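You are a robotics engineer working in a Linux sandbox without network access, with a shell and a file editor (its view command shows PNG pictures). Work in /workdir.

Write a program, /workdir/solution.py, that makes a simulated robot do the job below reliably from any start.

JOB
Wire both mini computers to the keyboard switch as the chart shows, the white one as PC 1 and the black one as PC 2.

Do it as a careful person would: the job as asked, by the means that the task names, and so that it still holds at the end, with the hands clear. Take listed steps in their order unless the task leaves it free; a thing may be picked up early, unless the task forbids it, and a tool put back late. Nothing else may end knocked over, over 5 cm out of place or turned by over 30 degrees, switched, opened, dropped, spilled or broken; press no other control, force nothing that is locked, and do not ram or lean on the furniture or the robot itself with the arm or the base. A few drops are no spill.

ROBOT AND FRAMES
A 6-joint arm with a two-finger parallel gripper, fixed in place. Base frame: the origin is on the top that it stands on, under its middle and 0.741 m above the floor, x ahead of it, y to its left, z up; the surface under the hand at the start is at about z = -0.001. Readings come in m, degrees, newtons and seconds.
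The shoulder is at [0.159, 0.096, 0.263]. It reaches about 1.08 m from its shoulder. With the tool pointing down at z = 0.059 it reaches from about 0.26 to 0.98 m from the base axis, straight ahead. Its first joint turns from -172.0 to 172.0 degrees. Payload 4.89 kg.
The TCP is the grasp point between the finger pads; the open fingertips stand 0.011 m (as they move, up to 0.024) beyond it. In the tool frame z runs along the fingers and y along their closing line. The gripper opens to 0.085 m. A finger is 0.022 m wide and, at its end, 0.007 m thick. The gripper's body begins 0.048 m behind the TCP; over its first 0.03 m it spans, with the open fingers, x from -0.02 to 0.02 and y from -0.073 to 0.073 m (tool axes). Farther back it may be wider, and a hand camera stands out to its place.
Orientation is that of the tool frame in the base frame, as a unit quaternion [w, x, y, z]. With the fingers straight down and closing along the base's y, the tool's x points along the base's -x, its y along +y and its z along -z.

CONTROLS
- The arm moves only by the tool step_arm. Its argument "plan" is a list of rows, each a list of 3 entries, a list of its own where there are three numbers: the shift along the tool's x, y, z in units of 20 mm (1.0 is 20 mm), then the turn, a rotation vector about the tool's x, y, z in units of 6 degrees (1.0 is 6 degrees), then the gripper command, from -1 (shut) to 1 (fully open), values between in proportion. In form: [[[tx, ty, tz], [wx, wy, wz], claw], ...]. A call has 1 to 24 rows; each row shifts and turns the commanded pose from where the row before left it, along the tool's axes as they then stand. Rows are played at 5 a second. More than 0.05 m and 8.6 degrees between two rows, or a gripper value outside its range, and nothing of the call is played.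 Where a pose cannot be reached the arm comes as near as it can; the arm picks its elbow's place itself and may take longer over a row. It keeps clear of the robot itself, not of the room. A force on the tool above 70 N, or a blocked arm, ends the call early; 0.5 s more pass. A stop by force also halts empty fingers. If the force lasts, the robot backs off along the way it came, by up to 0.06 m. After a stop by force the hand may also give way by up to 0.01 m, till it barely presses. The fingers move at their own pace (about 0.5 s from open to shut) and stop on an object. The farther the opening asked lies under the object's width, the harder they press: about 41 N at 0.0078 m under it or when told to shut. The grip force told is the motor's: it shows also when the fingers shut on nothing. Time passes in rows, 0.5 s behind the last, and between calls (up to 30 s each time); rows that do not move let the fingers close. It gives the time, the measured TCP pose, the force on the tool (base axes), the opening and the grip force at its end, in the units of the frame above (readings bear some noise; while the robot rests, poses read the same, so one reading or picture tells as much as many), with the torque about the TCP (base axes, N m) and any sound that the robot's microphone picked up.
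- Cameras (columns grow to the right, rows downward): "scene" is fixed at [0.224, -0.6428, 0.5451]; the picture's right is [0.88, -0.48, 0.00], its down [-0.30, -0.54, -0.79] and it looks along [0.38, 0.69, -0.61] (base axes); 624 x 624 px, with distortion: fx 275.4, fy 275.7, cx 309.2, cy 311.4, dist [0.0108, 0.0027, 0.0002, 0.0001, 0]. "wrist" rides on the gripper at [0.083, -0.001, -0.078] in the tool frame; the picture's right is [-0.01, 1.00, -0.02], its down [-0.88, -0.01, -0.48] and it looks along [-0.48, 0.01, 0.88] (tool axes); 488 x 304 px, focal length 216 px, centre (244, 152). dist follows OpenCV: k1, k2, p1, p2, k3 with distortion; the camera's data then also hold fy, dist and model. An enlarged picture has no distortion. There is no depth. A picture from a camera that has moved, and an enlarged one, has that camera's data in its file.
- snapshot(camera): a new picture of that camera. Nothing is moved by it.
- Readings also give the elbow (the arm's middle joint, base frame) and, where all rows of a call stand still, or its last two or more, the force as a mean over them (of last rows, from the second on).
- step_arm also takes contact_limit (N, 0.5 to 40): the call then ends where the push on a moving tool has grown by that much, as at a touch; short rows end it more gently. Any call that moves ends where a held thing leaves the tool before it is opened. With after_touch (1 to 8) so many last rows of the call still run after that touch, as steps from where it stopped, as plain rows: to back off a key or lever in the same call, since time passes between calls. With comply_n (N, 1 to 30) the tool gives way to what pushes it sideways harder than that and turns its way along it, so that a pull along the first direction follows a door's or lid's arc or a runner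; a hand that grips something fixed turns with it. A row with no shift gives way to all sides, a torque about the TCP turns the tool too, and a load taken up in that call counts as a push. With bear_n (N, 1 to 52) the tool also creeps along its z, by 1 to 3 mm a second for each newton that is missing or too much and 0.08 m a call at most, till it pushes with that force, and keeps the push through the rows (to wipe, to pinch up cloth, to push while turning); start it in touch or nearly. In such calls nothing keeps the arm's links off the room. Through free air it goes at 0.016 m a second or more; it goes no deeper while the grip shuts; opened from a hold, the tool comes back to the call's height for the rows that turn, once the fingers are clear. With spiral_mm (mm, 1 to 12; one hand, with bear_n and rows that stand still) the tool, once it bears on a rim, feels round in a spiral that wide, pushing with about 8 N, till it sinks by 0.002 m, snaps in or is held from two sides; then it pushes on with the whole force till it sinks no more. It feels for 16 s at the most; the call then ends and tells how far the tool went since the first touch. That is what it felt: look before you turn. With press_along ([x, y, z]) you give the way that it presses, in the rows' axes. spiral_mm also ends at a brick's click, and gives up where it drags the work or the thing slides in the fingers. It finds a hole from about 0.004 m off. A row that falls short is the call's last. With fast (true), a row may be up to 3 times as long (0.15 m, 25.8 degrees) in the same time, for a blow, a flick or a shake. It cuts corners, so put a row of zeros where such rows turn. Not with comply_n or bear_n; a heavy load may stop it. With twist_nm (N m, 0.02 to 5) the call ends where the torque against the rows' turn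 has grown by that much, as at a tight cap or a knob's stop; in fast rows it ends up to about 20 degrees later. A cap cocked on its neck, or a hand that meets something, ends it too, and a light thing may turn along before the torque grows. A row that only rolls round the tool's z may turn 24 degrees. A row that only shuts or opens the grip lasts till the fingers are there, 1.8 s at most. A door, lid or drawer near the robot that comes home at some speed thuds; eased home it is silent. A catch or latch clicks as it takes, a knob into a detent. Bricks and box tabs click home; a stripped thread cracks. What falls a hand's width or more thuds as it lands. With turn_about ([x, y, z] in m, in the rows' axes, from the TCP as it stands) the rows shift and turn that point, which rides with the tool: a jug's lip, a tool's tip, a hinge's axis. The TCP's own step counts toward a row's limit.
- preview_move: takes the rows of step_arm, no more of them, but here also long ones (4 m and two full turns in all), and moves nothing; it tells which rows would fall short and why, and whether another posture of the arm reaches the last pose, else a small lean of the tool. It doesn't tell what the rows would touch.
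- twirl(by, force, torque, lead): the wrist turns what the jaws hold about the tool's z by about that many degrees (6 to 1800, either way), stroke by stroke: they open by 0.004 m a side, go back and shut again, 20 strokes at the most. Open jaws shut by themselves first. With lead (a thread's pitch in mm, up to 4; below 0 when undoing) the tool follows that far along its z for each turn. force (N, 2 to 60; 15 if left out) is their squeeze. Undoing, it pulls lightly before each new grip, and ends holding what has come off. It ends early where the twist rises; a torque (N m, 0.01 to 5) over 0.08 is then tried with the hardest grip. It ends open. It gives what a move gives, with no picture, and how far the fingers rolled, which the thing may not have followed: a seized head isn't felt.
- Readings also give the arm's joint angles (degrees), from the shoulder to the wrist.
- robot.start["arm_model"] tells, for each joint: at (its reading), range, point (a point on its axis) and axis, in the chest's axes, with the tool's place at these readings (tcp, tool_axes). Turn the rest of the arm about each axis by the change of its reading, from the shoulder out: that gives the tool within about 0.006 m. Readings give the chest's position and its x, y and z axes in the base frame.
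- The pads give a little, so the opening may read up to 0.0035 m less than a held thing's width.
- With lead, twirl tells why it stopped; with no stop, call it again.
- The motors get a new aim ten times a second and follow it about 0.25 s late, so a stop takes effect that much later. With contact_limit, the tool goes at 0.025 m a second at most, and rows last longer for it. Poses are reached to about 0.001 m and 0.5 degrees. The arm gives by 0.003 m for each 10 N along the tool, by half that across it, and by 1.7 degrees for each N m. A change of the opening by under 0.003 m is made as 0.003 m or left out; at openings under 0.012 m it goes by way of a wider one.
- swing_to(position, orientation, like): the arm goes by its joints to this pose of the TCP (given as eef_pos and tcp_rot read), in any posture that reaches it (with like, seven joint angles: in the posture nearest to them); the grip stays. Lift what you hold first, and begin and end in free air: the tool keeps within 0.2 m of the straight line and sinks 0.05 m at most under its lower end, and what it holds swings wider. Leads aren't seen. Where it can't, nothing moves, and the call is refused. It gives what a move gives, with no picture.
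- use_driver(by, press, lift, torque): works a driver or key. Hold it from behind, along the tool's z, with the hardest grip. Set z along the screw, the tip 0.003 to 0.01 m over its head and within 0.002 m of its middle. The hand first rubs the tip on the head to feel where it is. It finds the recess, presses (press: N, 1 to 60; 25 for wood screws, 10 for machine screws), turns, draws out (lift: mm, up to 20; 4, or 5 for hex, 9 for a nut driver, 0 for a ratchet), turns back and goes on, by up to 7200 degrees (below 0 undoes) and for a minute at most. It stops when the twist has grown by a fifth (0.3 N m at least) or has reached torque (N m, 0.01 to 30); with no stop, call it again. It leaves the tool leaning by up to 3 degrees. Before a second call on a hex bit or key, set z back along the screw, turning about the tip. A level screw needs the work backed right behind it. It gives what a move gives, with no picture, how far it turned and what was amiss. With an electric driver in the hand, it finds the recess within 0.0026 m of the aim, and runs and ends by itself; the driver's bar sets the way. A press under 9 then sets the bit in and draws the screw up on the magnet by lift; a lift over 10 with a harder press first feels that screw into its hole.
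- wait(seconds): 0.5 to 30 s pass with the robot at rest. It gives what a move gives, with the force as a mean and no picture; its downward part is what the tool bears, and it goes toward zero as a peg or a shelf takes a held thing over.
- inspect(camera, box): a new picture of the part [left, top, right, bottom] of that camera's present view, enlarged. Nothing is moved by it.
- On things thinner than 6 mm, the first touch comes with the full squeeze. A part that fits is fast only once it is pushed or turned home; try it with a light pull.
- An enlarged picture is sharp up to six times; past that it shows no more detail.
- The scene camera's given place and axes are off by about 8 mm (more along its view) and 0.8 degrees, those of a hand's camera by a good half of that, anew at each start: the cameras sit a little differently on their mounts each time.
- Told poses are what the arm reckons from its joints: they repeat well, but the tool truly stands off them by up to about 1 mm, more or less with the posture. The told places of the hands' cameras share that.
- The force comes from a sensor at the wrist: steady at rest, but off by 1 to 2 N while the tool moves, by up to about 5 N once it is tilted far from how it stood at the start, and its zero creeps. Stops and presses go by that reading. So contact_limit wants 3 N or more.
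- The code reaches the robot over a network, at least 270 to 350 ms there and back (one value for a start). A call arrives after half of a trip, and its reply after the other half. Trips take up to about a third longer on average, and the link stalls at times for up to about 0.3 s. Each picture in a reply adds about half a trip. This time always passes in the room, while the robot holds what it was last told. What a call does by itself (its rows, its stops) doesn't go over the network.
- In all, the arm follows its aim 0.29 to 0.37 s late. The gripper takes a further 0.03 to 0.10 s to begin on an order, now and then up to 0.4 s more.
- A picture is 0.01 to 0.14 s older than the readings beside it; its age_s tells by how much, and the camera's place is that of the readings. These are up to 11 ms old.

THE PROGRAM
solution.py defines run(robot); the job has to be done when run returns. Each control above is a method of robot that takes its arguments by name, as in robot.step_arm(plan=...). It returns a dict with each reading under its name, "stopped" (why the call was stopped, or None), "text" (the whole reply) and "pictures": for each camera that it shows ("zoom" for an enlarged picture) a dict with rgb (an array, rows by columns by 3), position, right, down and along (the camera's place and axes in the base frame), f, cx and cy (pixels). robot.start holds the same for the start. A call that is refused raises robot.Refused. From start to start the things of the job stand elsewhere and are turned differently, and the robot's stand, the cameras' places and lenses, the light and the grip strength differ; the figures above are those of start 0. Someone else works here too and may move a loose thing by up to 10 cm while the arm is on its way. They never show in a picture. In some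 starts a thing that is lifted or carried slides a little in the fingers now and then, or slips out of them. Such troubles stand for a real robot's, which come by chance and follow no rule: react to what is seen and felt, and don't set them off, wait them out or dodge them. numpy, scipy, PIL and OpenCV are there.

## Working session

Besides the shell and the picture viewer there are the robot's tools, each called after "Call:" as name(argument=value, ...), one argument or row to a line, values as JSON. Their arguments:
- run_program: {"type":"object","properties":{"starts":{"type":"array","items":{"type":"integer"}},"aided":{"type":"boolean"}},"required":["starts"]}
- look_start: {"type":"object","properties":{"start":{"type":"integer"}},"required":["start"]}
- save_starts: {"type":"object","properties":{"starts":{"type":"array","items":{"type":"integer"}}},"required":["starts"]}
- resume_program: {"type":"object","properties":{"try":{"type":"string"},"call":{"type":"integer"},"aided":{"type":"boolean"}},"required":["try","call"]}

Start 0 reads:
time: 0.0
eef_pos: [0.4575, -0.2175, 0.3653]
tcp_rot: [-0.001, 0.0, 1.0, -0.001]
force: [0.0, 0.0, 0.0]
moment: [0.0, 0.0, 0.0]
opening: 0.0851
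gripper_force: 0.0
joint angles: [-45.8, -6.9, 0.0, 108.4, 101.4, 90.1, -45.8]
elbow: [0.029, 0.0421, 0.6849]
chest position: [0.0, -0.0, 0.263]
chest axes: [[1.0, -0.0003, 0.0], [0.0003, 1.0, 0.0], [0.0, 0.0, 1.0]]
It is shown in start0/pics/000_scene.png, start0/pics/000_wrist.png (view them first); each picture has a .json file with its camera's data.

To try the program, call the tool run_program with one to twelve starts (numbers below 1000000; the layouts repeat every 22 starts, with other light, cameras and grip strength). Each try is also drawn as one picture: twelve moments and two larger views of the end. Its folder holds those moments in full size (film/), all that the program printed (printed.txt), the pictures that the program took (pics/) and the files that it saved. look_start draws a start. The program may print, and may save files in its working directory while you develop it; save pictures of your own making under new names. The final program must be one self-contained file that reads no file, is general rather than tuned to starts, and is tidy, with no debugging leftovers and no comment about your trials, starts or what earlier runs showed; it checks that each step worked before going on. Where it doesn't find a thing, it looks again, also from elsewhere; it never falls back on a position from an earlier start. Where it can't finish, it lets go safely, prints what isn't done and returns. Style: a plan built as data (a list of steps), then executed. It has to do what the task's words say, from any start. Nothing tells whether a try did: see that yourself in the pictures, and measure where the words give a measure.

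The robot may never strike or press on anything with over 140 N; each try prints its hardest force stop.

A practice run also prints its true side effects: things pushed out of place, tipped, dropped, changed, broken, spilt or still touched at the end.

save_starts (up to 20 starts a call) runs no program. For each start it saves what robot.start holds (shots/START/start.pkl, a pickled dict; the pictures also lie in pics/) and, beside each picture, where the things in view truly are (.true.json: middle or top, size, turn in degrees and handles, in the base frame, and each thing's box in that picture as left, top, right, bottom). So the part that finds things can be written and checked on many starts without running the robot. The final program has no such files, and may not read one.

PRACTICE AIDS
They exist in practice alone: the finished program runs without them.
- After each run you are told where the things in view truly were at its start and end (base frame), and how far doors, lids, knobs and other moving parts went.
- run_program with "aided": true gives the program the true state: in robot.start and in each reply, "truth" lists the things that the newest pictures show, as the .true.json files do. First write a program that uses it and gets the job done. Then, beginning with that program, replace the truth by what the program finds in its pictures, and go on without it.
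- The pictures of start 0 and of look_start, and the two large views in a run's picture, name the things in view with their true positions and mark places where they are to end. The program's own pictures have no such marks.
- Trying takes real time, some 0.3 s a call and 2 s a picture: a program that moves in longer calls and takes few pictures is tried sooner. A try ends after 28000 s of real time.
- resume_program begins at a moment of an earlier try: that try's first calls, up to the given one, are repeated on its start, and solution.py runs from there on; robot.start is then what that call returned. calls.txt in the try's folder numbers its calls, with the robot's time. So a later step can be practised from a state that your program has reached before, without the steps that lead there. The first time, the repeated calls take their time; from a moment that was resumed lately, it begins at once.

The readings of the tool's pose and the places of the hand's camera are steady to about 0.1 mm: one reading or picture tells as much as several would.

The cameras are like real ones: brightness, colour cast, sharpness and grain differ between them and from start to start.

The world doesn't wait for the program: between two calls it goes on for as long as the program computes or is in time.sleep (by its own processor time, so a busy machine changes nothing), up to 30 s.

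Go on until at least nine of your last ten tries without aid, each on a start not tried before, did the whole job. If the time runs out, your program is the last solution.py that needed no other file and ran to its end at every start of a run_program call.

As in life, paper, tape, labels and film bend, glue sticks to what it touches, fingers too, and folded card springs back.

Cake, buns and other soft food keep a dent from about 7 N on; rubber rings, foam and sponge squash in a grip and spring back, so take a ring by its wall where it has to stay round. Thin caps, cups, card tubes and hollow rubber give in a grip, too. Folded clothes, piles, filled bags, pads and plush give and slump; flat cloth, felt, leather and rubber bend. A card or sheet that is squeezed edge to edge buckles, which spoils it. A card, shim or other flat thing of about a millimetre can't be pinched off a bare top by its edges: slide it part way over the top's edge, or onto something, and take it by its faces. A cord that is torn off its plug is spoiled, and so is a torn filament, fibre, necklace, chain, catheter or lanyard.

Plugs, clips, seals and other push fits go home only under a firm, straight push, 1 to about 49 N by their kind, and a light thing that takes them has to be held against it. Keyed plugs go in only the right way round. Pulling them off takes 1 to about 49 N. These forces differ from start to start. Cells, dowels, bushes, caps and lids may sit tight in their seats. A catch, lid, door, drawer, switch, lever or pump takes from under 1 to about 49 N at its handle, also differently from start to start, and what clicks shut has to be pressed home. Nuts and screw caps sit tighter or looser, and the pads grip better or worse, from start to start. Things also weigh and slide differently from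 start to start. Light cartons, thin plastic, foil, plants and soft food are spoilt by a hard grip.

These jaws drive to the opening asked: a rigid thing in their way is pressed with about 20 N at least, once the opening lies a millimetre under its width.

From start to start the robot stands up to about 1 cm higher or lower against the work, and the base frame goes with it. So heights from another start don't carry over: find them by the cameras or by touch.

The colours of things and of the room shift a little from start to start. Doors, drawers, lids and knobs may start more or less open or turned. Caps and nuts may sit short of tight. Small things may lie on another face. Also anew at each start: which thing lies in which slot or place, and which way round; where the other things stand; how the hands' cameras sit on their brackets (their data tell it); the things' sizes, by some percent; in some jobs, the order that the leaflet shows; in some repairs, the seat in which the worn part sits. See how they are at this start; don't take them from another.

```bash
cd /workdir; ls -laR . | head -50; cat start0/pics/*.json; nproc; free -g; python3 -c "import sys; print(sys.version)"; pip list 2>/dev/null
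```

```text
.:
total 16
drwxr-xr-x  4 agent agent 4096 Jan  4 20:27 .
drwxr-xr-x 22 root  root  4096 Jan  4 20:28 ..
drwxr-xr-x  2 agent agent 4096 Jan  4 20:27 pics
drwxr-xr-x  3 agent agent 4096 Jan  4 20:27 start0

./pics:
total 8
drwxr-xr-x 2 agent agent 4096 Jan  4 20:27 .
drwxr-xr-x 4 agent agent 4096 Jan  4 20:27 ..

./start0:
total 12
drwxr-xr-x 3 agent agent 4096 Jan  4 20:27 .
drwxr-xr-x 4 agent agent 4096 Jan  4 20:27 ..
drwxr-xr-x 2 agent agent 4096 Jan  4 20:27 pics

./start0/pics:
total 740
drwxr-xr-x 2 agent agent   4096 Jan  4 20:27 .
drwxr-xr-x 3 agent agent   4096 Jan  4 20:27 ..
-rw-r--r-- 1 agent agent    275 Jan  1  1970 000_scene.json
-rw-r--r-- 1 agent agent 541556 Jan  1  1970 000_scene.png
-rw-r--r-- 1 agent agent    197 Jan  1  1970 000_wrist.json
-rw-r--r-- 1 agent agent 192771 Jan  1  1970 000_wrist.png
{"position": [0.224, -0.6428, 0.5451], "right": [0.8757, -0.4829, 0.0], "down": [-0.2962, -0.5371, -0.7898], "along": [0.3814, 0.6916, -0.6134], "f": 275.4, "cx": 309.2, "cy": 311.4, "fy": 275.7, "dist": [0.0108, 0.0027, 0.0002, 0.0001, 0], "model": "radial", "age_s": 0.093}{"position": [0.3738, -0.2185, 0.4436], "right": [0.0045, 0.9999, 0.0131], "down": [0.8772, -0.0101, 0.48], "along": [0.4802, 0.0093, -0.8772], "f": 216.2, "cx": 244.0, "cy": 152.0, "age_s": 0.033}2
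               total        used        free      shared  buff/cache   available
Mem:               3           0           3           0           0           3
Swap:              0           0           0
3.13.15 (main, Aug  5 2026, 12:25:43) [GCC 15.3.0]
```

View /workdir/start0/pics/000_scene.png

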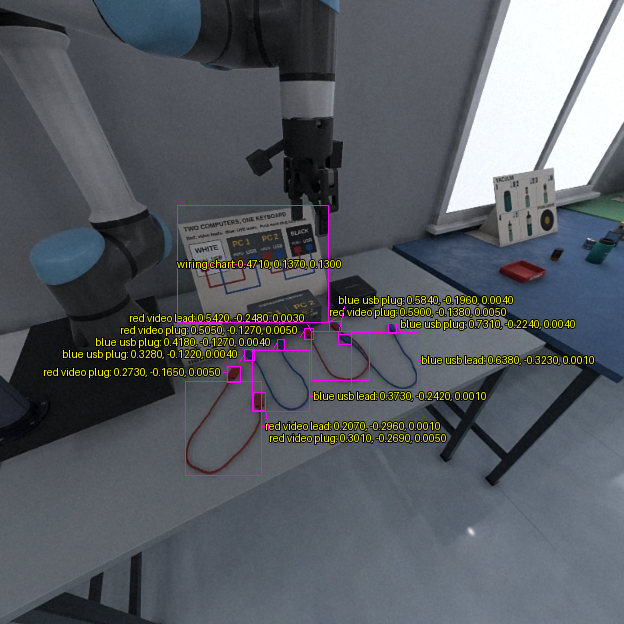

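View /workdir/start0/pics/000_wrist.png

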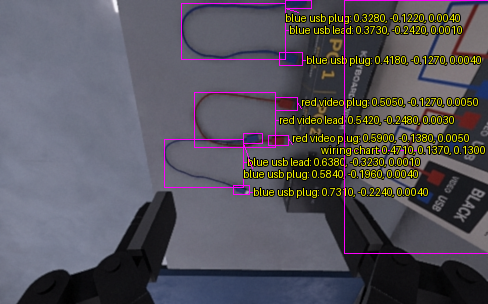

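Call:
save_starts(
  starts=[0,1,2,3,4,5,6,7,8,9],
)

```text
shots/0: start.pkl, pics/000_scene.true.json, pics/000_wrist.true.json
shots/1: start.pkl, pics/000_scene.true.json, pics/000_wrist.true.json
shots/2: start.pkl, pics/000_scene.true.json, pics/000_wrist.true.json
shots/3: start.pkl, pics/000_scene.true.json, pics/000_wrist.true.json
shots/4: start.pkl, pics/000_scene.true.json, pics/000_wrist.true.json
shots/5: start.pkl, pics/000_scene.true.json, pics/000_wrist.true.json
shots/6: start.pkl, pics/000_scene.true.json, pics/000_wrist.true.json
shots/7: start.pkl, pics/000_scene.true.json, pics/000_wrist.true.json
shots/8: start.pkl, pics/000_scene.true.json, pics/000_wrist.true.json
shots/9: start.pkl, pics/000_scene.true.json, pics/000_wrist.true.json
```

```bash
cd /workdir; ls -R shots | head -40; cat shots/0/pics/*.true.json
```

```text
shots:
0
1
2
3
4
5
6
7
8
9

shots/0:
pics
start.pkl

shots/0/pics:
000_scene.json
000_scene.png
000_scene.true.json
000_wrist.json
000_wrist.png
000_wrist.true.json

shots/1:
pics
start.pkl

shots/1/pics:
000_scene.json
000_scene.png
000_scene.true.json
000_wrist.json
000_wrist.png
000_wrist.true.json

shots/2:
pics
start.pkl

{"time_s": 0.0, "things": [{"name": "red video lead", "centre": [0.207, -0.296, 0.001], "corners": [[0.179, -0.367, 0.001], [0.296, -0.289, 0.004], [0.259, -0.18, 0.004], [0.138, -0.313, 0.001]], "top_z": 0.004, "box": [185, 381, 261, 475]}, {"name": "red video plug", "centre": [0.273, -0.165, 0.005], "size": [0.02, 0.011, 0.046], "yaw": -43.0, "tilt": 90, "foot_top_z": [-0.001, 0.01], "box": [227, 366, 240, 382]}, {"name": "red video plug", "centre": [0.301, -0.269, 0.005], "size": [0.02, 0.011, 0.046], "yaw": -14.0, "tilt": 90, "foot_top_z": [-0.001, 0.01], "box": [253, 392, 265, 410]}, {"name": "blue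 usb lead", "centre": [0.373, -0.242, 0.001], "corners": [[0.35, -0.316, 0.001], [0.399, -0.314, 0.001], [0.412, -0.146, 0.004], [0.332, -0.142, 0.004]], "top_z": 0.004, "box": [252, 350, 309, 411]}, {"name": "blue usb plug", "centre": [0.328, -0.122, 0.004], "size": [0.016, 0.009, 0.044], "yaw": 10.0, "tilt": 90, "foot_top_z": [-0.001, 0.008], "box": [244, 349, 254, 360]}, {"name": "blue usb plug", "centre": [0.418, -0.127, 0.004], "size": [0.016, 0.009, 0.044], "yaw": -16.0, "tilt": 90, "foot_top_z": [-0.001, 0.008], "box": [277, 339, 284, 350]}, {"name": "red video lead", "centre": [0.542, -0.248, 0.003], "corners": [[0.578, -0.305, 0.005], [0.592, -0.159, 0.004], [0.501, -0.148, 0.004], [0.492, -0.298, 0.002]], "top_z": 0.005, "box": [311, 331, 369, 380]}, {"name": "red video plug", "centre": [0.505, -0.127, 0.005], "size": [0.02, 0.011, 0.046], "yaw": -12.0, "tilt": 90, "foot_top_z": [-0.001, 0.01], "box": [304, 328, 313, 339]}, {"name": "red video plug", "centre": [0.59, -0.138, 0.005], "size": [0.02, 0.011, 0.046], "yaw": 4.0, "tilt": 90, "foot_top_z": [-0.001, 0.01], "box": [329, 321, 341, 331]}, {"name": "blue usb lead", "centre": [0.638, -0.323, 0.001], "corners": [[0.651, -0.396, 0.001], [0.722, -0.242, 0.004], [0.588, -0.215, 0.004], [0.598, -0.386, 0.001]], "top_z": 0.004, "box": [351, 332, 417, 389]}, {"name": "blue usb plug", "centre": [0.584, -0.196, 0.004], "size": [0.016, 0.009, 0.044], "yaw": 12.0, "tilt": 90, "foot_top_z": [-0.001, 0.008], "box": [338, 334, 351, 344]}, {"name": "blue usb plug", "centre": [0.731, -0.224, 0.004], "size": [0.016, 0.009, 0.044], "yaw": -26.0, "tilt": 90, "foot_top_z": [-0.001, 0.008], "box": [388, 323, 396, 333]}, {"name": "wiring chart", "centre": [0.471, 0.137, 0.13], "size": [0.414, 0.19, 0.262], "yaw": -3.0, "tilt": 0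, "foot_top_z": [-0.001, 0.261], "box": [177, 205, 328, 322]}]}{"time_s": 0.0, "things": [{"name": "red video lead", "centre": [0.207, -0.296, 0.001], "corners": [[0.179, -0.367, 0.001], [0.296, -0.289, 0.004], [0.259, -0.18, 0.004], [0.138, -0.313, 0.001]], "top_z": 0.004}, {"name": "red video plug", "centre": [0.273, -0.165, 0.005], "size": [0.02, 0.011, 0.046], "yaw": -43.0, "tilt": 90, "foot_top_z": [-0.001, 0.01]}, {"name": "red video plug", "centre": [0.301, -0.269, 0.005], "size": [0.02, 0.011, 0.046], "yaw": -14.0, "tilt": 90, "foot_top_z": [-0.001, 0.01]}, {"name": "blue usb lead", "centre": [0.373, -0.242, 0.001], "corners": [[0.35, -0.316, 0.001], [0.399, -0.314, 0.001], [0.412, -0.146, 0.004], [0.332, -0.142, 0.004]], "top_z": 0.004, "box": [181, 3, 285, 59]}, {"name": "blue usb plug", "centre": [0.328, -0.122, 0.004], "size": [0.016, 0.009, 0.044], "yaw": 10.0, "tilt": 90, "foot_top_z": [-0.001, 0.008], "box": [285, 0, 311, 8]}, {"name": "blue usb plug", "centre": [0.418, -0.127, 0.004], "size": [0.016, 0.009, 0.044], "yaw": -16.0, "tilt": 90, "foot_top_z": [-0.001, 0.008], "box": [279, 52, 302, 65]}, {"name": "red video lead", "centre": [0.542, -0.248, 0.003], "corners": [[0.578, -0.305, 0.005], [0.592, -0.159, 0.004], [0.501, -0.148, 0.004], [0.492, -0.298, 0.002]], "top_z": 0.005, "box": [194, 92, 275, 147]}, {"name": "red video plug", "centre": [0.505, -0.127, 0.005], "size": [0.02, 0.011, 0.046], "yaw": -12.0, "tilt": 90, "foot_top_z": [-0.001, 0.01], "box": [275, 97, 297, 110]}, {"name": "red video plug", "centre": [0.59, -0.138, 0.005], "size": [0.02, 0.011, 0.046], "yaw": 4.0, "tilt": 90, "foot_top_z": [-0.001, 0.01], "box": [268, 135, 288, 145]}, {"name": "blue usb lead", "centre": [0.638, -0.323, 0.001], "corners": [[0.651, -0.396, 0.001], [0.722,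 -0.242, 0.004], [0.588, -0.215, 0.004], [0.598, -0.386, 0.001]], "top_z": 0.004, "box": [164, 139, 243, 187]}, {"name": "blue usb plug", "centre": [0.584, -0.196, 0.004], "size": [0.016, 0.009, 0.044], "yaw": 12.0, "tilt": 90, "foot_top_z": [-0.001, 0.008], "box": [243, 133, 262, 143]}, {"name": "blue usb plug", "centre": [0.731, -0.224, 0.004], "size": [0.016, 0.009, 0.044], "yaw": -26.0, "tilt": 90, "foot_top_z": [-0.001, 0.008], "box": [233, 185, 249, 194]}, {"name": "wiring chart", "centre": [0.471, 0.137, 0.13], "size": [0.414, 0.19, 0.262], "yaw": -3.0, "tilt": 0, "foot_top_z": [-0.001, 0.261], "box": [344, 0, 488, 253]}]}
```

```bash
cd /workdir; python3 -c "
import pickle, numpy as np
s=pickle.load(open('shots/0/start.pkl','rb'))
for k,v in s.items():
    if k=='pictures':
        for c,p in v.items(): print(c,{a:(b.shape if a=='rgb' else b) for a,b in p.items()})
    else: print(k,v)
from PIL import Image
ims=[Image.open(f'shots/{i}/pics/000_scene.png').crop((130,170,480,490)).resize((700,640),Image.LANCZOS) for i in range(6)]
W=Image.new('RGB',(2100,1280))
for i,im in enumerate(ims): W.paste(im,((i%3)*700,(i//3)*640))
W.save('/tmp/a.png')
"
```

```text
stopped None
text time: 0.0
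eef_pos: [0.4575, -0.2175, 0.3653]
tcp_rot: [-0.001, 0.0, 1.0, -0.001]
force: [0.0, 0.0, 0.0]
moment: [0.0, 0.0, 0.0]
opening: 0.0851
gripper_force: 0.0
joint angles: [-45.8, -6.9, 0.0, 108.4, 101.4, 90.1, -45.8]
elbow: [0.029, 0.0421, 0.6849]
chest position: [0.0, -0.0, 0.263]
chest axes: [[1.0, -0.0003, 0.0], [0.0003, 1.0, 0.0], [0.0, 0.0, 1.0]]
time 0.0
eef_pos [0.4575, -0.2175, 0.3653]
tcp_rot [-0.001, 0.0, 1.0, -0.001]
force [0.0, 0.0, 0.0]
moment [0.0, 0.0, 0.0]
opening 0.0851
gripper_force 0.0
joint angles [-45.8, -6.9, 0.0, 108.4, 101.4, 90.1, -45.8]
elbow [0.029, 0.0421, 0.6849]
chest position [0.0, -0.0, 0.263]
chest axes [[1.0, -0.0003, 0.0], [0.0003, 1.0, 0.0], [0.0, 0.0, 1.0]]
scene {'position': array([ 0.224 , -0.6428,  0.5451]), 'right': array([ 0.8757, -0.4829,  0.    ]), 'down': array([-0.2962, -0.5371, -0.7898]), 'along': array([ 0.3814,  0.6916, -0.6134]), 'f': 275.4, 'cx': 309.2, 'cy': 311.4, 'fy': 275.7, 'dist': array([0.0108, 0.0027, 0.0002, 0.0001, 0.    ]), 'model': 'radial', 'age_s': 0.093, 'rgb': (624, 624, 3)}
wrist {'position': array([ 0.3738, -0.2185,  0.4436]), 'right': array([0.0045, 0.9999, 0.0131]), 'down': array([ 0.8772, -0.0101,  0.48  ]), 'along': array([ 0.4802,  0.0093, -0.8772]), 'f': 216.2, 'cx': 244.0, 'cy': 152.0, 'age_s': 0.033, 'rgb': (304, 488, 3)}
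arm_model {'at': [-45.84, -6.95, 0.0, 108.35, 101.42, 90.09, -45.82], 'range': [[-170.0, 170.0], [-95.0, 112.0], [0.0, 0.0], [2.0, 164.0], [-66.0, 273.0], [-170.0, 170.0], [-175.0, 175.0]], 'point': [[0.06, 0.0, 0.0], [0.159, 0.0961, 0.0], [0.159, 0.0961, 0.0], [0.0292, 0.0417, 0.4219], [0.2969, -0.2339, 0.3444], [0.388, -0.1454, 0.3444], [0.4576, -0.2173, 0.2444]], 'axis': [[0.0, 0.0, 1.0], [0.7174, 0.6967, 0.0], [0.0, 0.0, 0.0], [0.7174, 0.6967, 0.0], [-0.7174, -0.6967, 0.0], [-0.6967, 0.7174, -0.0003], [-0.001, -0.0013, -1.0]], 'slides': [False, False, False, False, False, False, False], 'tcp': [0.4575, -0.2175, 0.1024], 'tool_axes': [[-1.0, 0.0003, 0.001], [0.0003, 1.0, -0.0013], [-0.001, -0.0013, -1.0]]}
```

View /tmp/a.png

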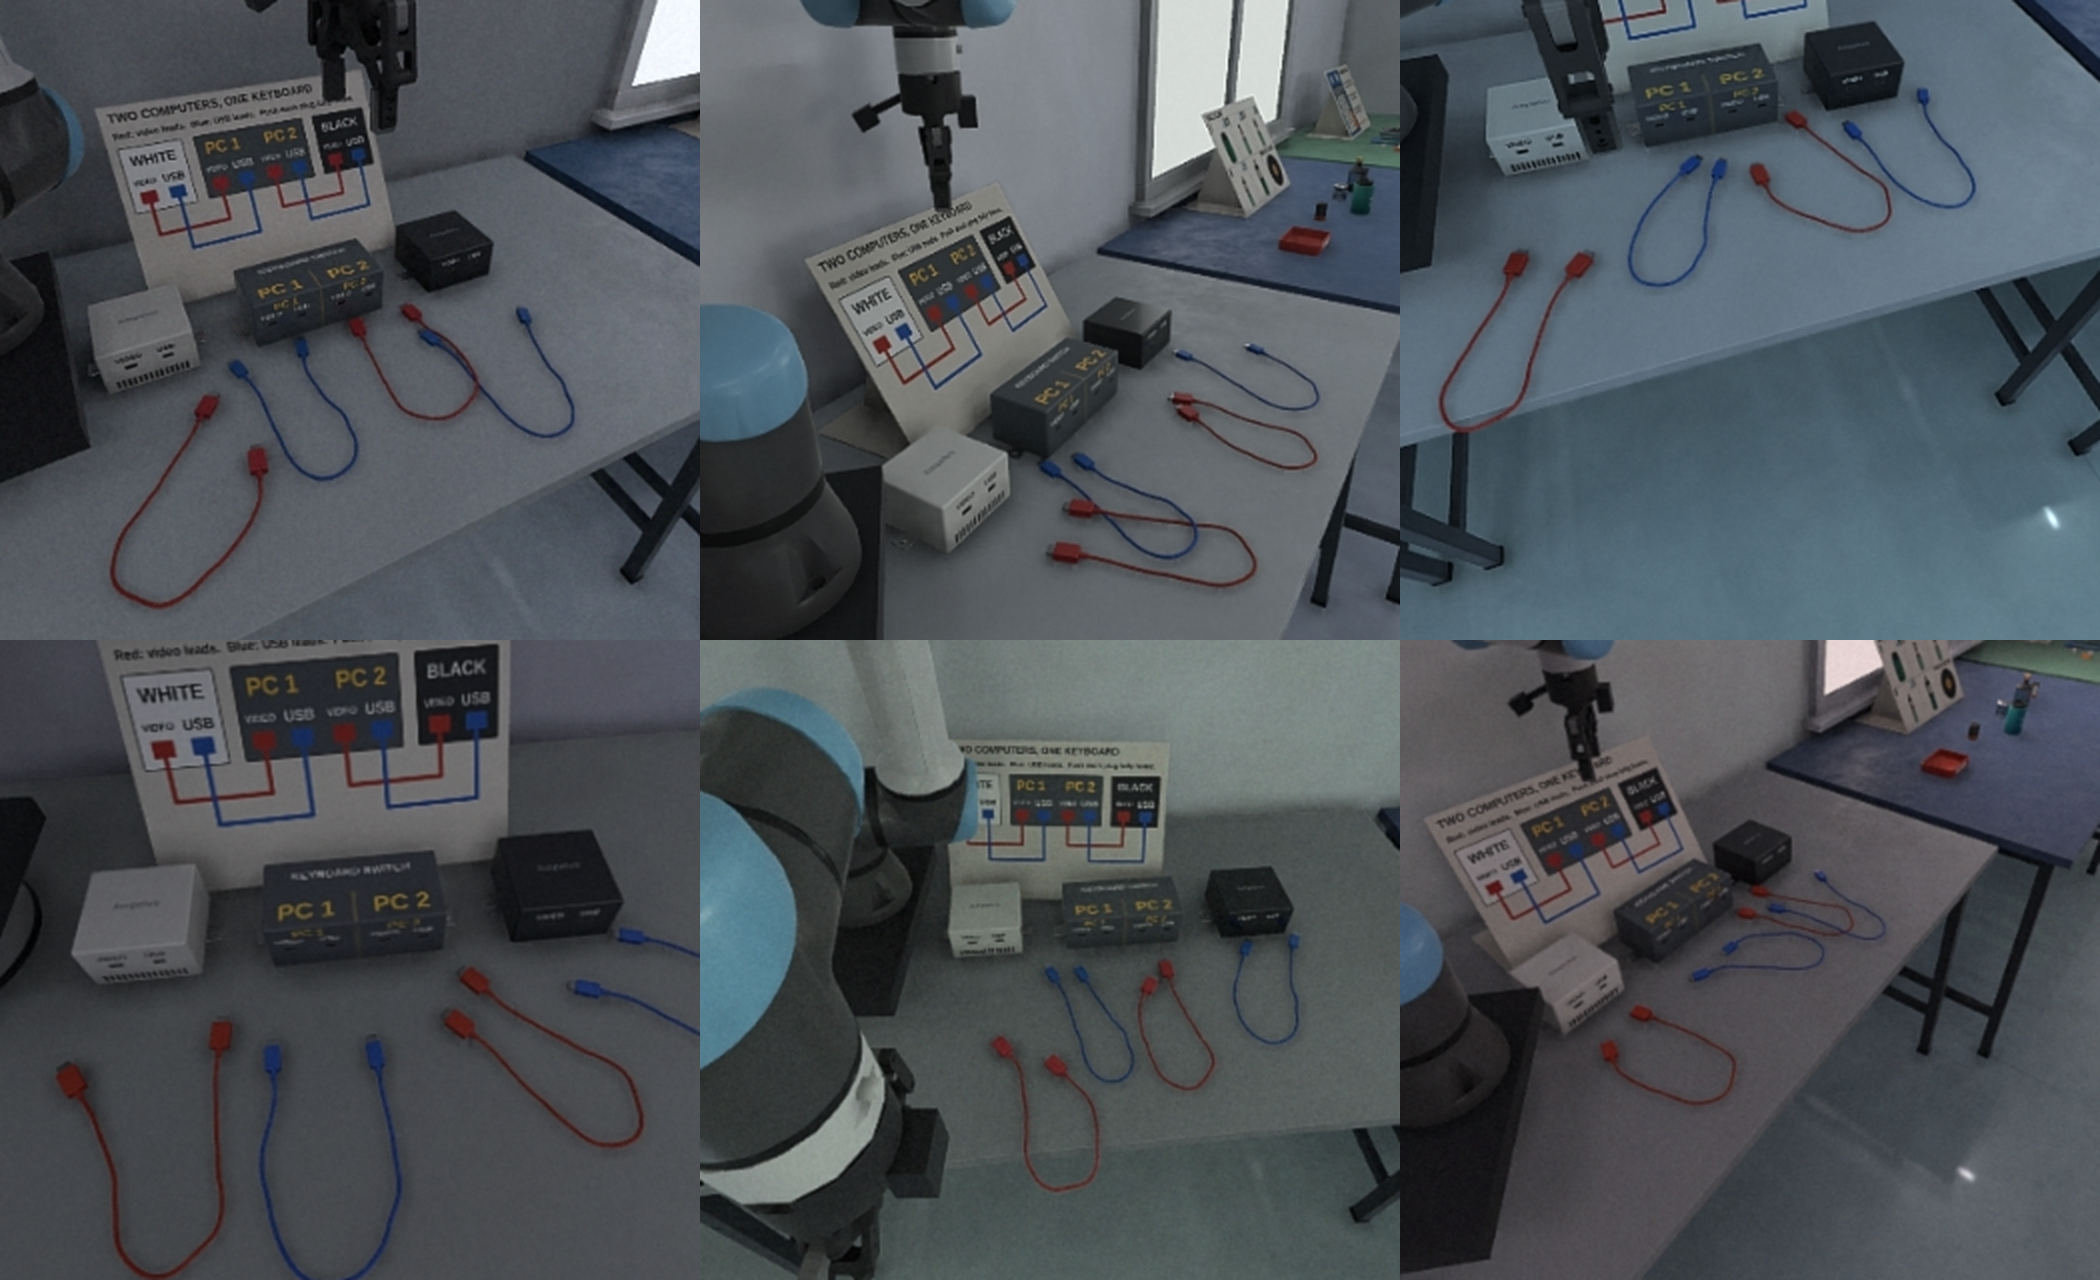

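```bash
cd /workdir; python3 -c "
import pickle, numpy as np, json
for i in range(10):
    s=pickle.load(open(f'shots/{i}/start.pkl','rb'))
    print('==',i,s['eef_pos'],s['tcp_rot'],s['joint angles'],s['chest position'])
    for c,p in s['pictures'].items(): print('  ',c,p['position'],p['along'],p['f'],p['rgb'].shape,p.get('dist'))
    t=json.load(open(f'shots/{i}/pics/000_scene.true.json'))
    for th in t['things']:
        if 'lead' in th['name']: continue
        print('    ',th['name'],th['centre'],th.get('size'),th.get('yaw'),th.get('tilt'), {k:v for k,v in th.items() if k not in ('name','centre','size','yaw','tilt','box','foot_top_z')})
"
```

```text
== 0 [0.4575, -0.2175, 0.3653] [-0.001, 0.0, 1.0, -0.001] [-45.8, -6.9, 0.0, 108.4, 101.4, 90.1, -45.8] [0.0, -0.0, 0.263]
   scene [ 0.224  -0.6428  0.5451] [ 0.3814  0.6916 -0.6134] 275.4 (624, 624, 3) [0.0108 0.0027 0.0002 0.0001 0.    ]
   wrist [ 0.3738 -0.2185  0.4436] [ 0.4802  0.0093 -0.8772] 216.2 (304, 488, 3) None
     red video plug [0.273, -0.165, 0.005] [0.02, 0.011, 0.046] -43.0 90 {}
     red video plug [0.301, -0.269, 0.005] [0.02, 0.011, 0.046] -14.0 90 {}
     blue usb plug [0.328, -0.122, 0.004] [0.016, 0.009, 0.044] 10.0 90 {}
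     blue usb plug [0.418, -0.127, 0.004] [0.016, 0.009, 0.044] -16.0 90 {}
     red video plug [0.505, -0.127, 0.005] [0.02, 0.011, 0.046] -12.0 90 {}
     red video plug [0.59, -0.138, 0.005] [0.02, 0.011, 0.046] 4.0 90 {}
     blue usb plug [0.584, -0.196, 0.004] [0.016, 0.009, 0.044] 12.0 90 {}
     blue usb plug [0.731, -0.224, 0.004] [0.016, 0.009, 0.044] -26.0 90 {}
     wiring chart [0.471, 0.137, 0.13] [0.414, 0.19, 0.262] -3.0 0 {}
== 1 [0.2474, 0.4037, 0.317] [0.0, 0.0, 1.0, 0.0] [47.6, -6.3, 0.0, 115.1, 108.9, 90.0, 47.5] [-0.0002, -0.0003, 0.2631]
   scene [ 0.2222 -0.4907  0.5468] [ 0.2118  0.8871 -0.4102] 338.6 (624, 624, 3) [-0.0066 -0.0008 -0.0004 -0.0004  0.    ]
   wrist [0.1676 0.3981 0.3958] [ 0.3746  0.0224 -0.9269] 220.2 (304, 488, 3) None
     red video plug [0.334, 0.058, 0.004] [0.019, 0.011, 0.045] 63.0 90 {}
     red video plug [0.366, 0.122, 0.005] [0.019, 0.011, 0.045] 64.0 88 {}
     blue usb plug [0.346, 0.205, 0.003] [0.016, 0.009, 0.044] 31.0 90 {}
     blue usb plug [0.391, 0.209, 0.003] [0.016, 0.009, 0.044] 27.0 90 {}
     red video plug [0.564, 0.28, 0.004] [0.019, 0.011, 0.045] 19.0 90 {}
     red video plug [0.571, 0.318, 0.004] [0.019, 0.011, 0.045] 60.0 90 {}
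     blue usb plug [0.624, 0.446, 0.003] [0.016, 0.009, 0.044] 32.0 90 {}
     blue usb plug [0.749, 0.436, 0.003] [0.016, 0.009, 0.044] 25.0 90 {}
     wiring chart [0.255, 0.463, 0.131] [0.42, 0.193, 0.265] 49.0 0 {}
== 2 [0.3767, -0.3339, 0.3313] [0.0, 0.0, 1.0, 0.0] [-63.5, -4.7, 0.0, 111.5, 106.8, 90.0, -63.5] [0.0001, 0.0002, 0.2632]
   scene [ 0.4017 -0.6439  0.544 ] [ 0.1616  0.5799 -0.7985] 274.2 (624, 624, 3) [ 0.0121 -0.0115  0.0015 -0.0006  0.    ]
   wrist [ 0.2984 -0.3337  0.4132] [ 0.352   0.0203 -0.9357] 204.6 (304, 488, 3) None
     red video plug [0.216, -0.187, 0.006] [0.02, 0.011, 0.047] -23.0 90 {}
     red video plug [0.288, -0.21, 0.006] [0.02, 0.011, 0.047] -41.0 90 {}
     blue usb plug [0.45, -0.081, 0.005] [0.016, 0.01, 0.045] -53.0 90 {}
     blue usb plug [0.487, -0.102, 0.005] [0.016, 0.01, 0.045] -29.0 90 {}
     red video plug [0.537, -0.127, 0.006] [0.02, 0.011, 0.047] 4.0 90 {}
     red video plug [0.62, -0.034, 0.006] [0.02, 0.011, 0.047] 24.0 90 {}
     blue usb plug [0.693, -0.08, 0.005] [0.016, 0.01, 0.045] 13.0 90 {}
     blue usb plug [0.827, -0.036, 0.005] [0.016, 0.01, 0.045] -20.0 90 {}
== 3 [-0.1323, 0.5988, 0.2866] [0.0, 0.001, 1.0, -0.001] [95.5, 20.1, 0.0, 89.8, 109.8, 90.0, 95.6] [0.0001, -0.0, 0.2629]
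   scene [0.3939 0.5005 0.5361] [-0.5801  0.0502 -0.813 ] 277.0 (624, 624, 3) [ 0.029  -0.0186  0.0009  0.0008  0.    ]
   wrist [-0.2099  0.6     0.3677] [ 0.3661 -0.0517 -0.9291] 210.9 (304, 488, 3) None
     red video plug [0.184, 0.2, -0.002] [0.02, 0.011, 0.046] 126.0 90 {}
     red video plug [0.15, 0.342, -0.002] [0.02, 0.011, 0.046] 88.0 90 {}
     blue usb plug [0.18, 0.396, -0.003] [0.016, 0.009, 0.044] 94.0 90 {}
     blue usb plug [0.185, 0.501, -0.003] [0.016, 0.009, 0.044] 97.0 90 {}
     red video plug [0.16, 0.592, -0.002] [0.02, 0.011, 0.046] 133.0 90 {}
     red video plug [0.11, 0.617, -0.002] [0.02, 0.011, 0.046] 130.0 90 {}
     blue usb plug [0.13, 0.738, -0.003] [0.016, 0.009, 0.044] 161.0 90 {}
     blue usb plug [0.067, 0.807, -0.003] [0.016, 0.009, 0.044] 163.0 90 {}
     wiring chart [-0.155, 0.468, 0.129] [0.434, 0.199, 0.274] 93.0 0 {}
== 4 [0.2795, -0.5316, 0.3222] [0.0, 0.0, 1.0, 0.0] [-81.0, 11.5, 0.0, 95.6, 107.1, 90.0, -81.1] [0.0001, 0.0, 0.2631]
   scene [ 0.4001 -0.6428  0.7046] [ 0.0027  0.6866 -0.7271] 264.2 (624, 624, 3) [ 0.0146  0.0019  0.0008 -0.0018  0.    ]
   wrist [ 0.1965 -0.53    0.4024] [ 0.3652  0.0523 -0.9294] 229.8 (304, 488, 3) None
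     red video plug [0.298, -0.227, 0.005] [0.02, 0.011, 0.046] 41.0 90 {}
     red video plug [0.378, -0.258, 0.005] [0.02, 0.011, 0.046] 46.0 90 {}
     blue usb plug [0.368, -0.091, 0.004] [0.016, 0.009, 0.044] 27.0 90 {}
     blue usb plug [0.417, -0.09, 0.004] [0.016, 0.009, 0.044] 28.0 90 {}
     red video plug [0.528, -0.116, 0.005] [0.02, 0.011, 0.046] -31.0 90 {}
     red video plug [0.56, -0.082, 0.005] [0.02, 0.011, 0.046] 10.0 90 {}
     blue usb plug [0.705, -0.035, 0.004] [0.016, 0.009, 0.044] -26.0 90 {}
     blue usb plug [0.793, -0.018, 0.004] [0.016, 0.009, 0.044] -22.0 90 {}
== 5 [0.2368, 0.4299, 0.3016] [0.0, 0.001, 1.0, 0.0] [50.8, -2.7, 0.0, 114.2, 111.6, 90.0, 50.9] [0.0001, 0.0, 0.2632]
   scene [ 0.4014 -0.492   0.702 ] [ 0.1289  0.7633 -0.6331] 286.9 (624, 624, 3) [ 0.0087 -0.0053 -0.0006 -0.0001  0.    ]
   wrist [0.1602 0.4251 0.3803] [ 0.4232  0.0675 -0.9035] 246.4 (304, 488, 3) None
     red video plug [0.234, 0.079, 0.002] [0.021, 0.012, 0.048] 19.0 90 {}
     red video plug [0.279, 0.145, 0.002] [0.021, 0.012, 0.048] 59.0 90 {}
     blue usb plug [0.376, 0.217, 0.001] [0.017, 0.01, 0.046] 108.0 90 {}
     blue usb plug [0.431, 0.276, 0.001] [0.017, 0.01, 0.046] 131.0 90 {}
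     red video plug [0.472, 0.366, 0.002] [0.021, 0.012, 0.048] 62.0 90 {}
     red video plug [0.505, 0.43, 0.002] [0.021, 0.012, 0.048] 62.0 90 {}
     blue usb plug [0.531, 0.373, 0.001] [0.017, 0.01, 0.046] 63.0 90 {}
     blue usb plug [0.638, 0.464, 0.001] [0.017, 0.01, 0.046] 17.0 90 {}
     wiring chart [0.188, 0.445, 0.13] [0.426, 0.195, 0.269] 39.0 0 {}
== 6 [0.4212, 0.433, 0.3432] [0.0, 0.0, 1.0, 0.0] [36.4, 9.2, 0.0, 95.1, 104.3, 90.0, 36.5] [-0.0001, -0.0001, 0.263]
   scene [ 0.399  -0.6403  0.5395] [-0.0943  0.928  -0.3604] 272.0 (624, 624, 3) [ 0.0631 -0.0171 -0.0006 -0.0003  0.    ]
   wrist [0.3427 0.4282 0.4208] [ 0.5017  0.0195 -0.8648] 249.6 (304, 488, 3) None
     red video plug [0.273, 0.107, -0.003] [0.021, 0.012, 0.048] 100.0 90 {}
     red video plug [0.324, 0.211, -0.003] [0.021, 0.012, 0.048] 44.0 90 {}
     blue usb plug [0.399, 0.173, -0.004] [0.017, 0.01, 0.046] 51.0 90 {}
     blue usb plug [0.444, 0.229, -0.004] [0.017, 0.01, 0.046] 51.0 90 {}
     red video plug [0.517, 0.318, -0.003] [0.021, 0.012, 0.048] -28.0 90 {}
     red video plug [0.543, 0.301, -0.003] [0.021, 0.012, 0.048] -14.0 90 {}
     blue usb plug [0.59, 0.452, -0.004] [0.017, 0.01, 0.046] 81.0 90 {}
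     blue usb plug [0.629, 0.496, -0.004] [0.017, 0.01, 0.046] 124.0 90 {}
     wiring chart [0.222, 0.483, 0.133] [0.451, 0.207, 0.285] 39.0 0 {}
== 7 [0.4793, 0.2054, 0.2692] [0.001, 0.0, 1.0, 0.0] [9.4, -0.2, 0.0, 116.9, 116.8, 90.0, 9.4] [-0.002, -0.0, 0.2632]
   scene [0.3989 0.4976 0.6984] [-0.1025 -0.2369 -0.9661] 249.5 (624, 624, 3) [ 0.0612 -0.0194  0.0008 -0.0007  0.    ]
   wrist [0.4012 0.2055 0.3474] [ 0.3501 -0.0332 -0.9362] 225.7 (304, 488, 3) None
     red video plug [0.264, 0.219, 0.002] [0.02, 0.012, 0.047] 163.0 90 {}
     red video plug [0.184, 0.3, 0.002] [0.02, 0.012, 0.047] 107.0 90 {}
     blue usb plug [0.081, 0.37, 0.001] [0.016, 0.01, 0.046] 90.0 90 {}
     blue usb plug [0.128, 0.476, 0.001] [0.016, 0.01, 0.046] 67.0 90 {}
     red video plug [0.156, 0.576, 0.002] [0.02, 0.012, 0.047] 93.0 90 {}
     red video plug [0.085, 0.6, 0.002] [0.02, 0.012, 0.047] 119.0 90 {}
     blue usb plug [0.186, 0.701, 0.001] [0.016, 0.01, 0.046] 110.0 90 {}
     blue usb plug [0.164, 0.78, 0.001] [0.016, 0.01, 0.046] 115.0 90 {}
== 8 [-0.0264, 0.4732, 0.3739] [0.0, 0.001, 1.0, 0.0] [84.2, -3.1, 0.0, 103.6, 100.5, 90.0, 84.3] [-0.0001, -0.0, 0.263]
   scene [ 0.2189 -0.4921  0.7004] [-0.1065  0.7468 -0.6565] 289.0 (624, 624, 3) [ 0.0356  0.0039 -0.0002  0.0005  0.    ]
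   wrist [-0.1059  0.4794  0.4537] [ 0.3666 -0.0036 -0.9304] 230.5 (304, 488, 3) None
     red video plug [0.277, 0.121, 0.0] [0.021, 0.012, 0.048] 66.0 90 {}
     red video plug [0.336, 0.191, 0.0] [0.021, 0.012, 0.048] 102.0 90 {}
     blue usb plug [0.331, 0.33, -0.001] [0.017, 0.01, 0.046] 156.0 90 {}
     blue usb plug [0.263, 0.352, -0.001] [0.017, 0.01, 0.046] 130.0 90 {}
     red video plug [0.28, 0.476, 0.0] [0.021, 0.012, 0.048] 102.0 90 {}
     red video plug [0.256, 0.536, 0.0] [0.021, 0.012, 0.048] 102.0 90 {}
     blue usb plug [0.354, 0.623, -0.001] [0.017, 0.01, 0.046] 82.0 90 {}
     blue usb plug [0.354, 0.683, -0.001] [0.017, 0.01, 0.046] 109.0 90 {}
     wiring chart [-0.006, 0.534, 0.126] [0.416, 0.191, 0.263] 88.0 0 {}
== 9 [0.4768, 0.1885, 0.2664] [0.0, 0.0, 1.0, 0.0] [7.3, -1.4, 0.0, 118.6, 117.3, 90.0, 7.3] [-0.001, -0.0001, 0.2631]
   scene [0.2228 0.4986 0.6944] [ 0.2588 -0.1395 -0.9558] 254.9 (624, 624, 3) [-0.0054 -0.005  -0.0004 -0.0005  0.    ]
   wrist [0.3976 0.1897 0.349 ] [ 0.3542 -0.0155 -0.935 ] 212.2 (304, 488, 3) None
     red video plug [0.154, 0.222, -0.002] [0.02, 0.011, 0.047] 120.0 90 {}
     red video plug [0.1, 0.294, -0.002] [0.02, 0.011, 0.047] 129.0 90 {}
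     blue usb plug [0.173, 0.419, -0.003] [0.016, 0.01, 0.045] 90.0 90 {}
     blue usb plug [0.254, 0.437, -0.003] [0.016, 0.01, 0.045] 96.0 90 {}
     red video plug [0.162, 0.573, -0.002] [0.02, 0.011, 0.047] 97.0 90 {}
     red video plug [0.118, 0.664, -0.002] [0.02, 0.011, 0.047] 107.0 90 {}
     blue usb plug [0.103, 0.765, -0.003] [0.016, 0.01, 0.045] 126.0 90 {}
     blue usb plug [0.083, 0.815, -0.003] [0.016, 0.01, 0.045] 122.0 90 {}
```

Call:
look_start(
  start=3,
)

```text
time: 0.0
eef_pos: [-0.1323, 0.5988, 0.2866]
tcp_rot: [0.0, 0.001, 1.0, -0.001]
force: [0.0, 0.0, 0.0]
moment: [0.0, 0.0, 0.0]
opening: 0.0852
gripper_force: 0.1
joint angles: [95.5, 20.1, 0.0, 89.8, 109.8, 90.0, 95.6]
elbow: [0.039, 0.1449, 0.662]
chest position: [0.0001, -0.0, 0.2629]
chest axes: [[1.0, -0.0004, 0.0], [0.0004, 1.0, 0.0], [0.0, 0.0, 1.0]]
pictures: runs/002_start3/pics/000_scene.png, runs/002_start3/pics/000_wrist.png
```

```bash
cd /workdir; python3 -c "
from PIL import Image
W=Image.new('RGB',(624*3,624*2))
for k,i in enumerate([3,4,6,7,8,9]): W.paste(Image.open(f'shots/{i}/pics/000_scene.png'),((k%3)*624,(k//3)*624))
W.save('/tmp/a.png')
W=Image.new('RGB',(488*4,304*3))
for k in range(10): W.paste(Image.open(f'shots/{k}/pics/000_wrist.png'),((k%4)*488,(k//4)*304))
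W.save('/tmp/b.png')
"
```

```text
(no output)
```

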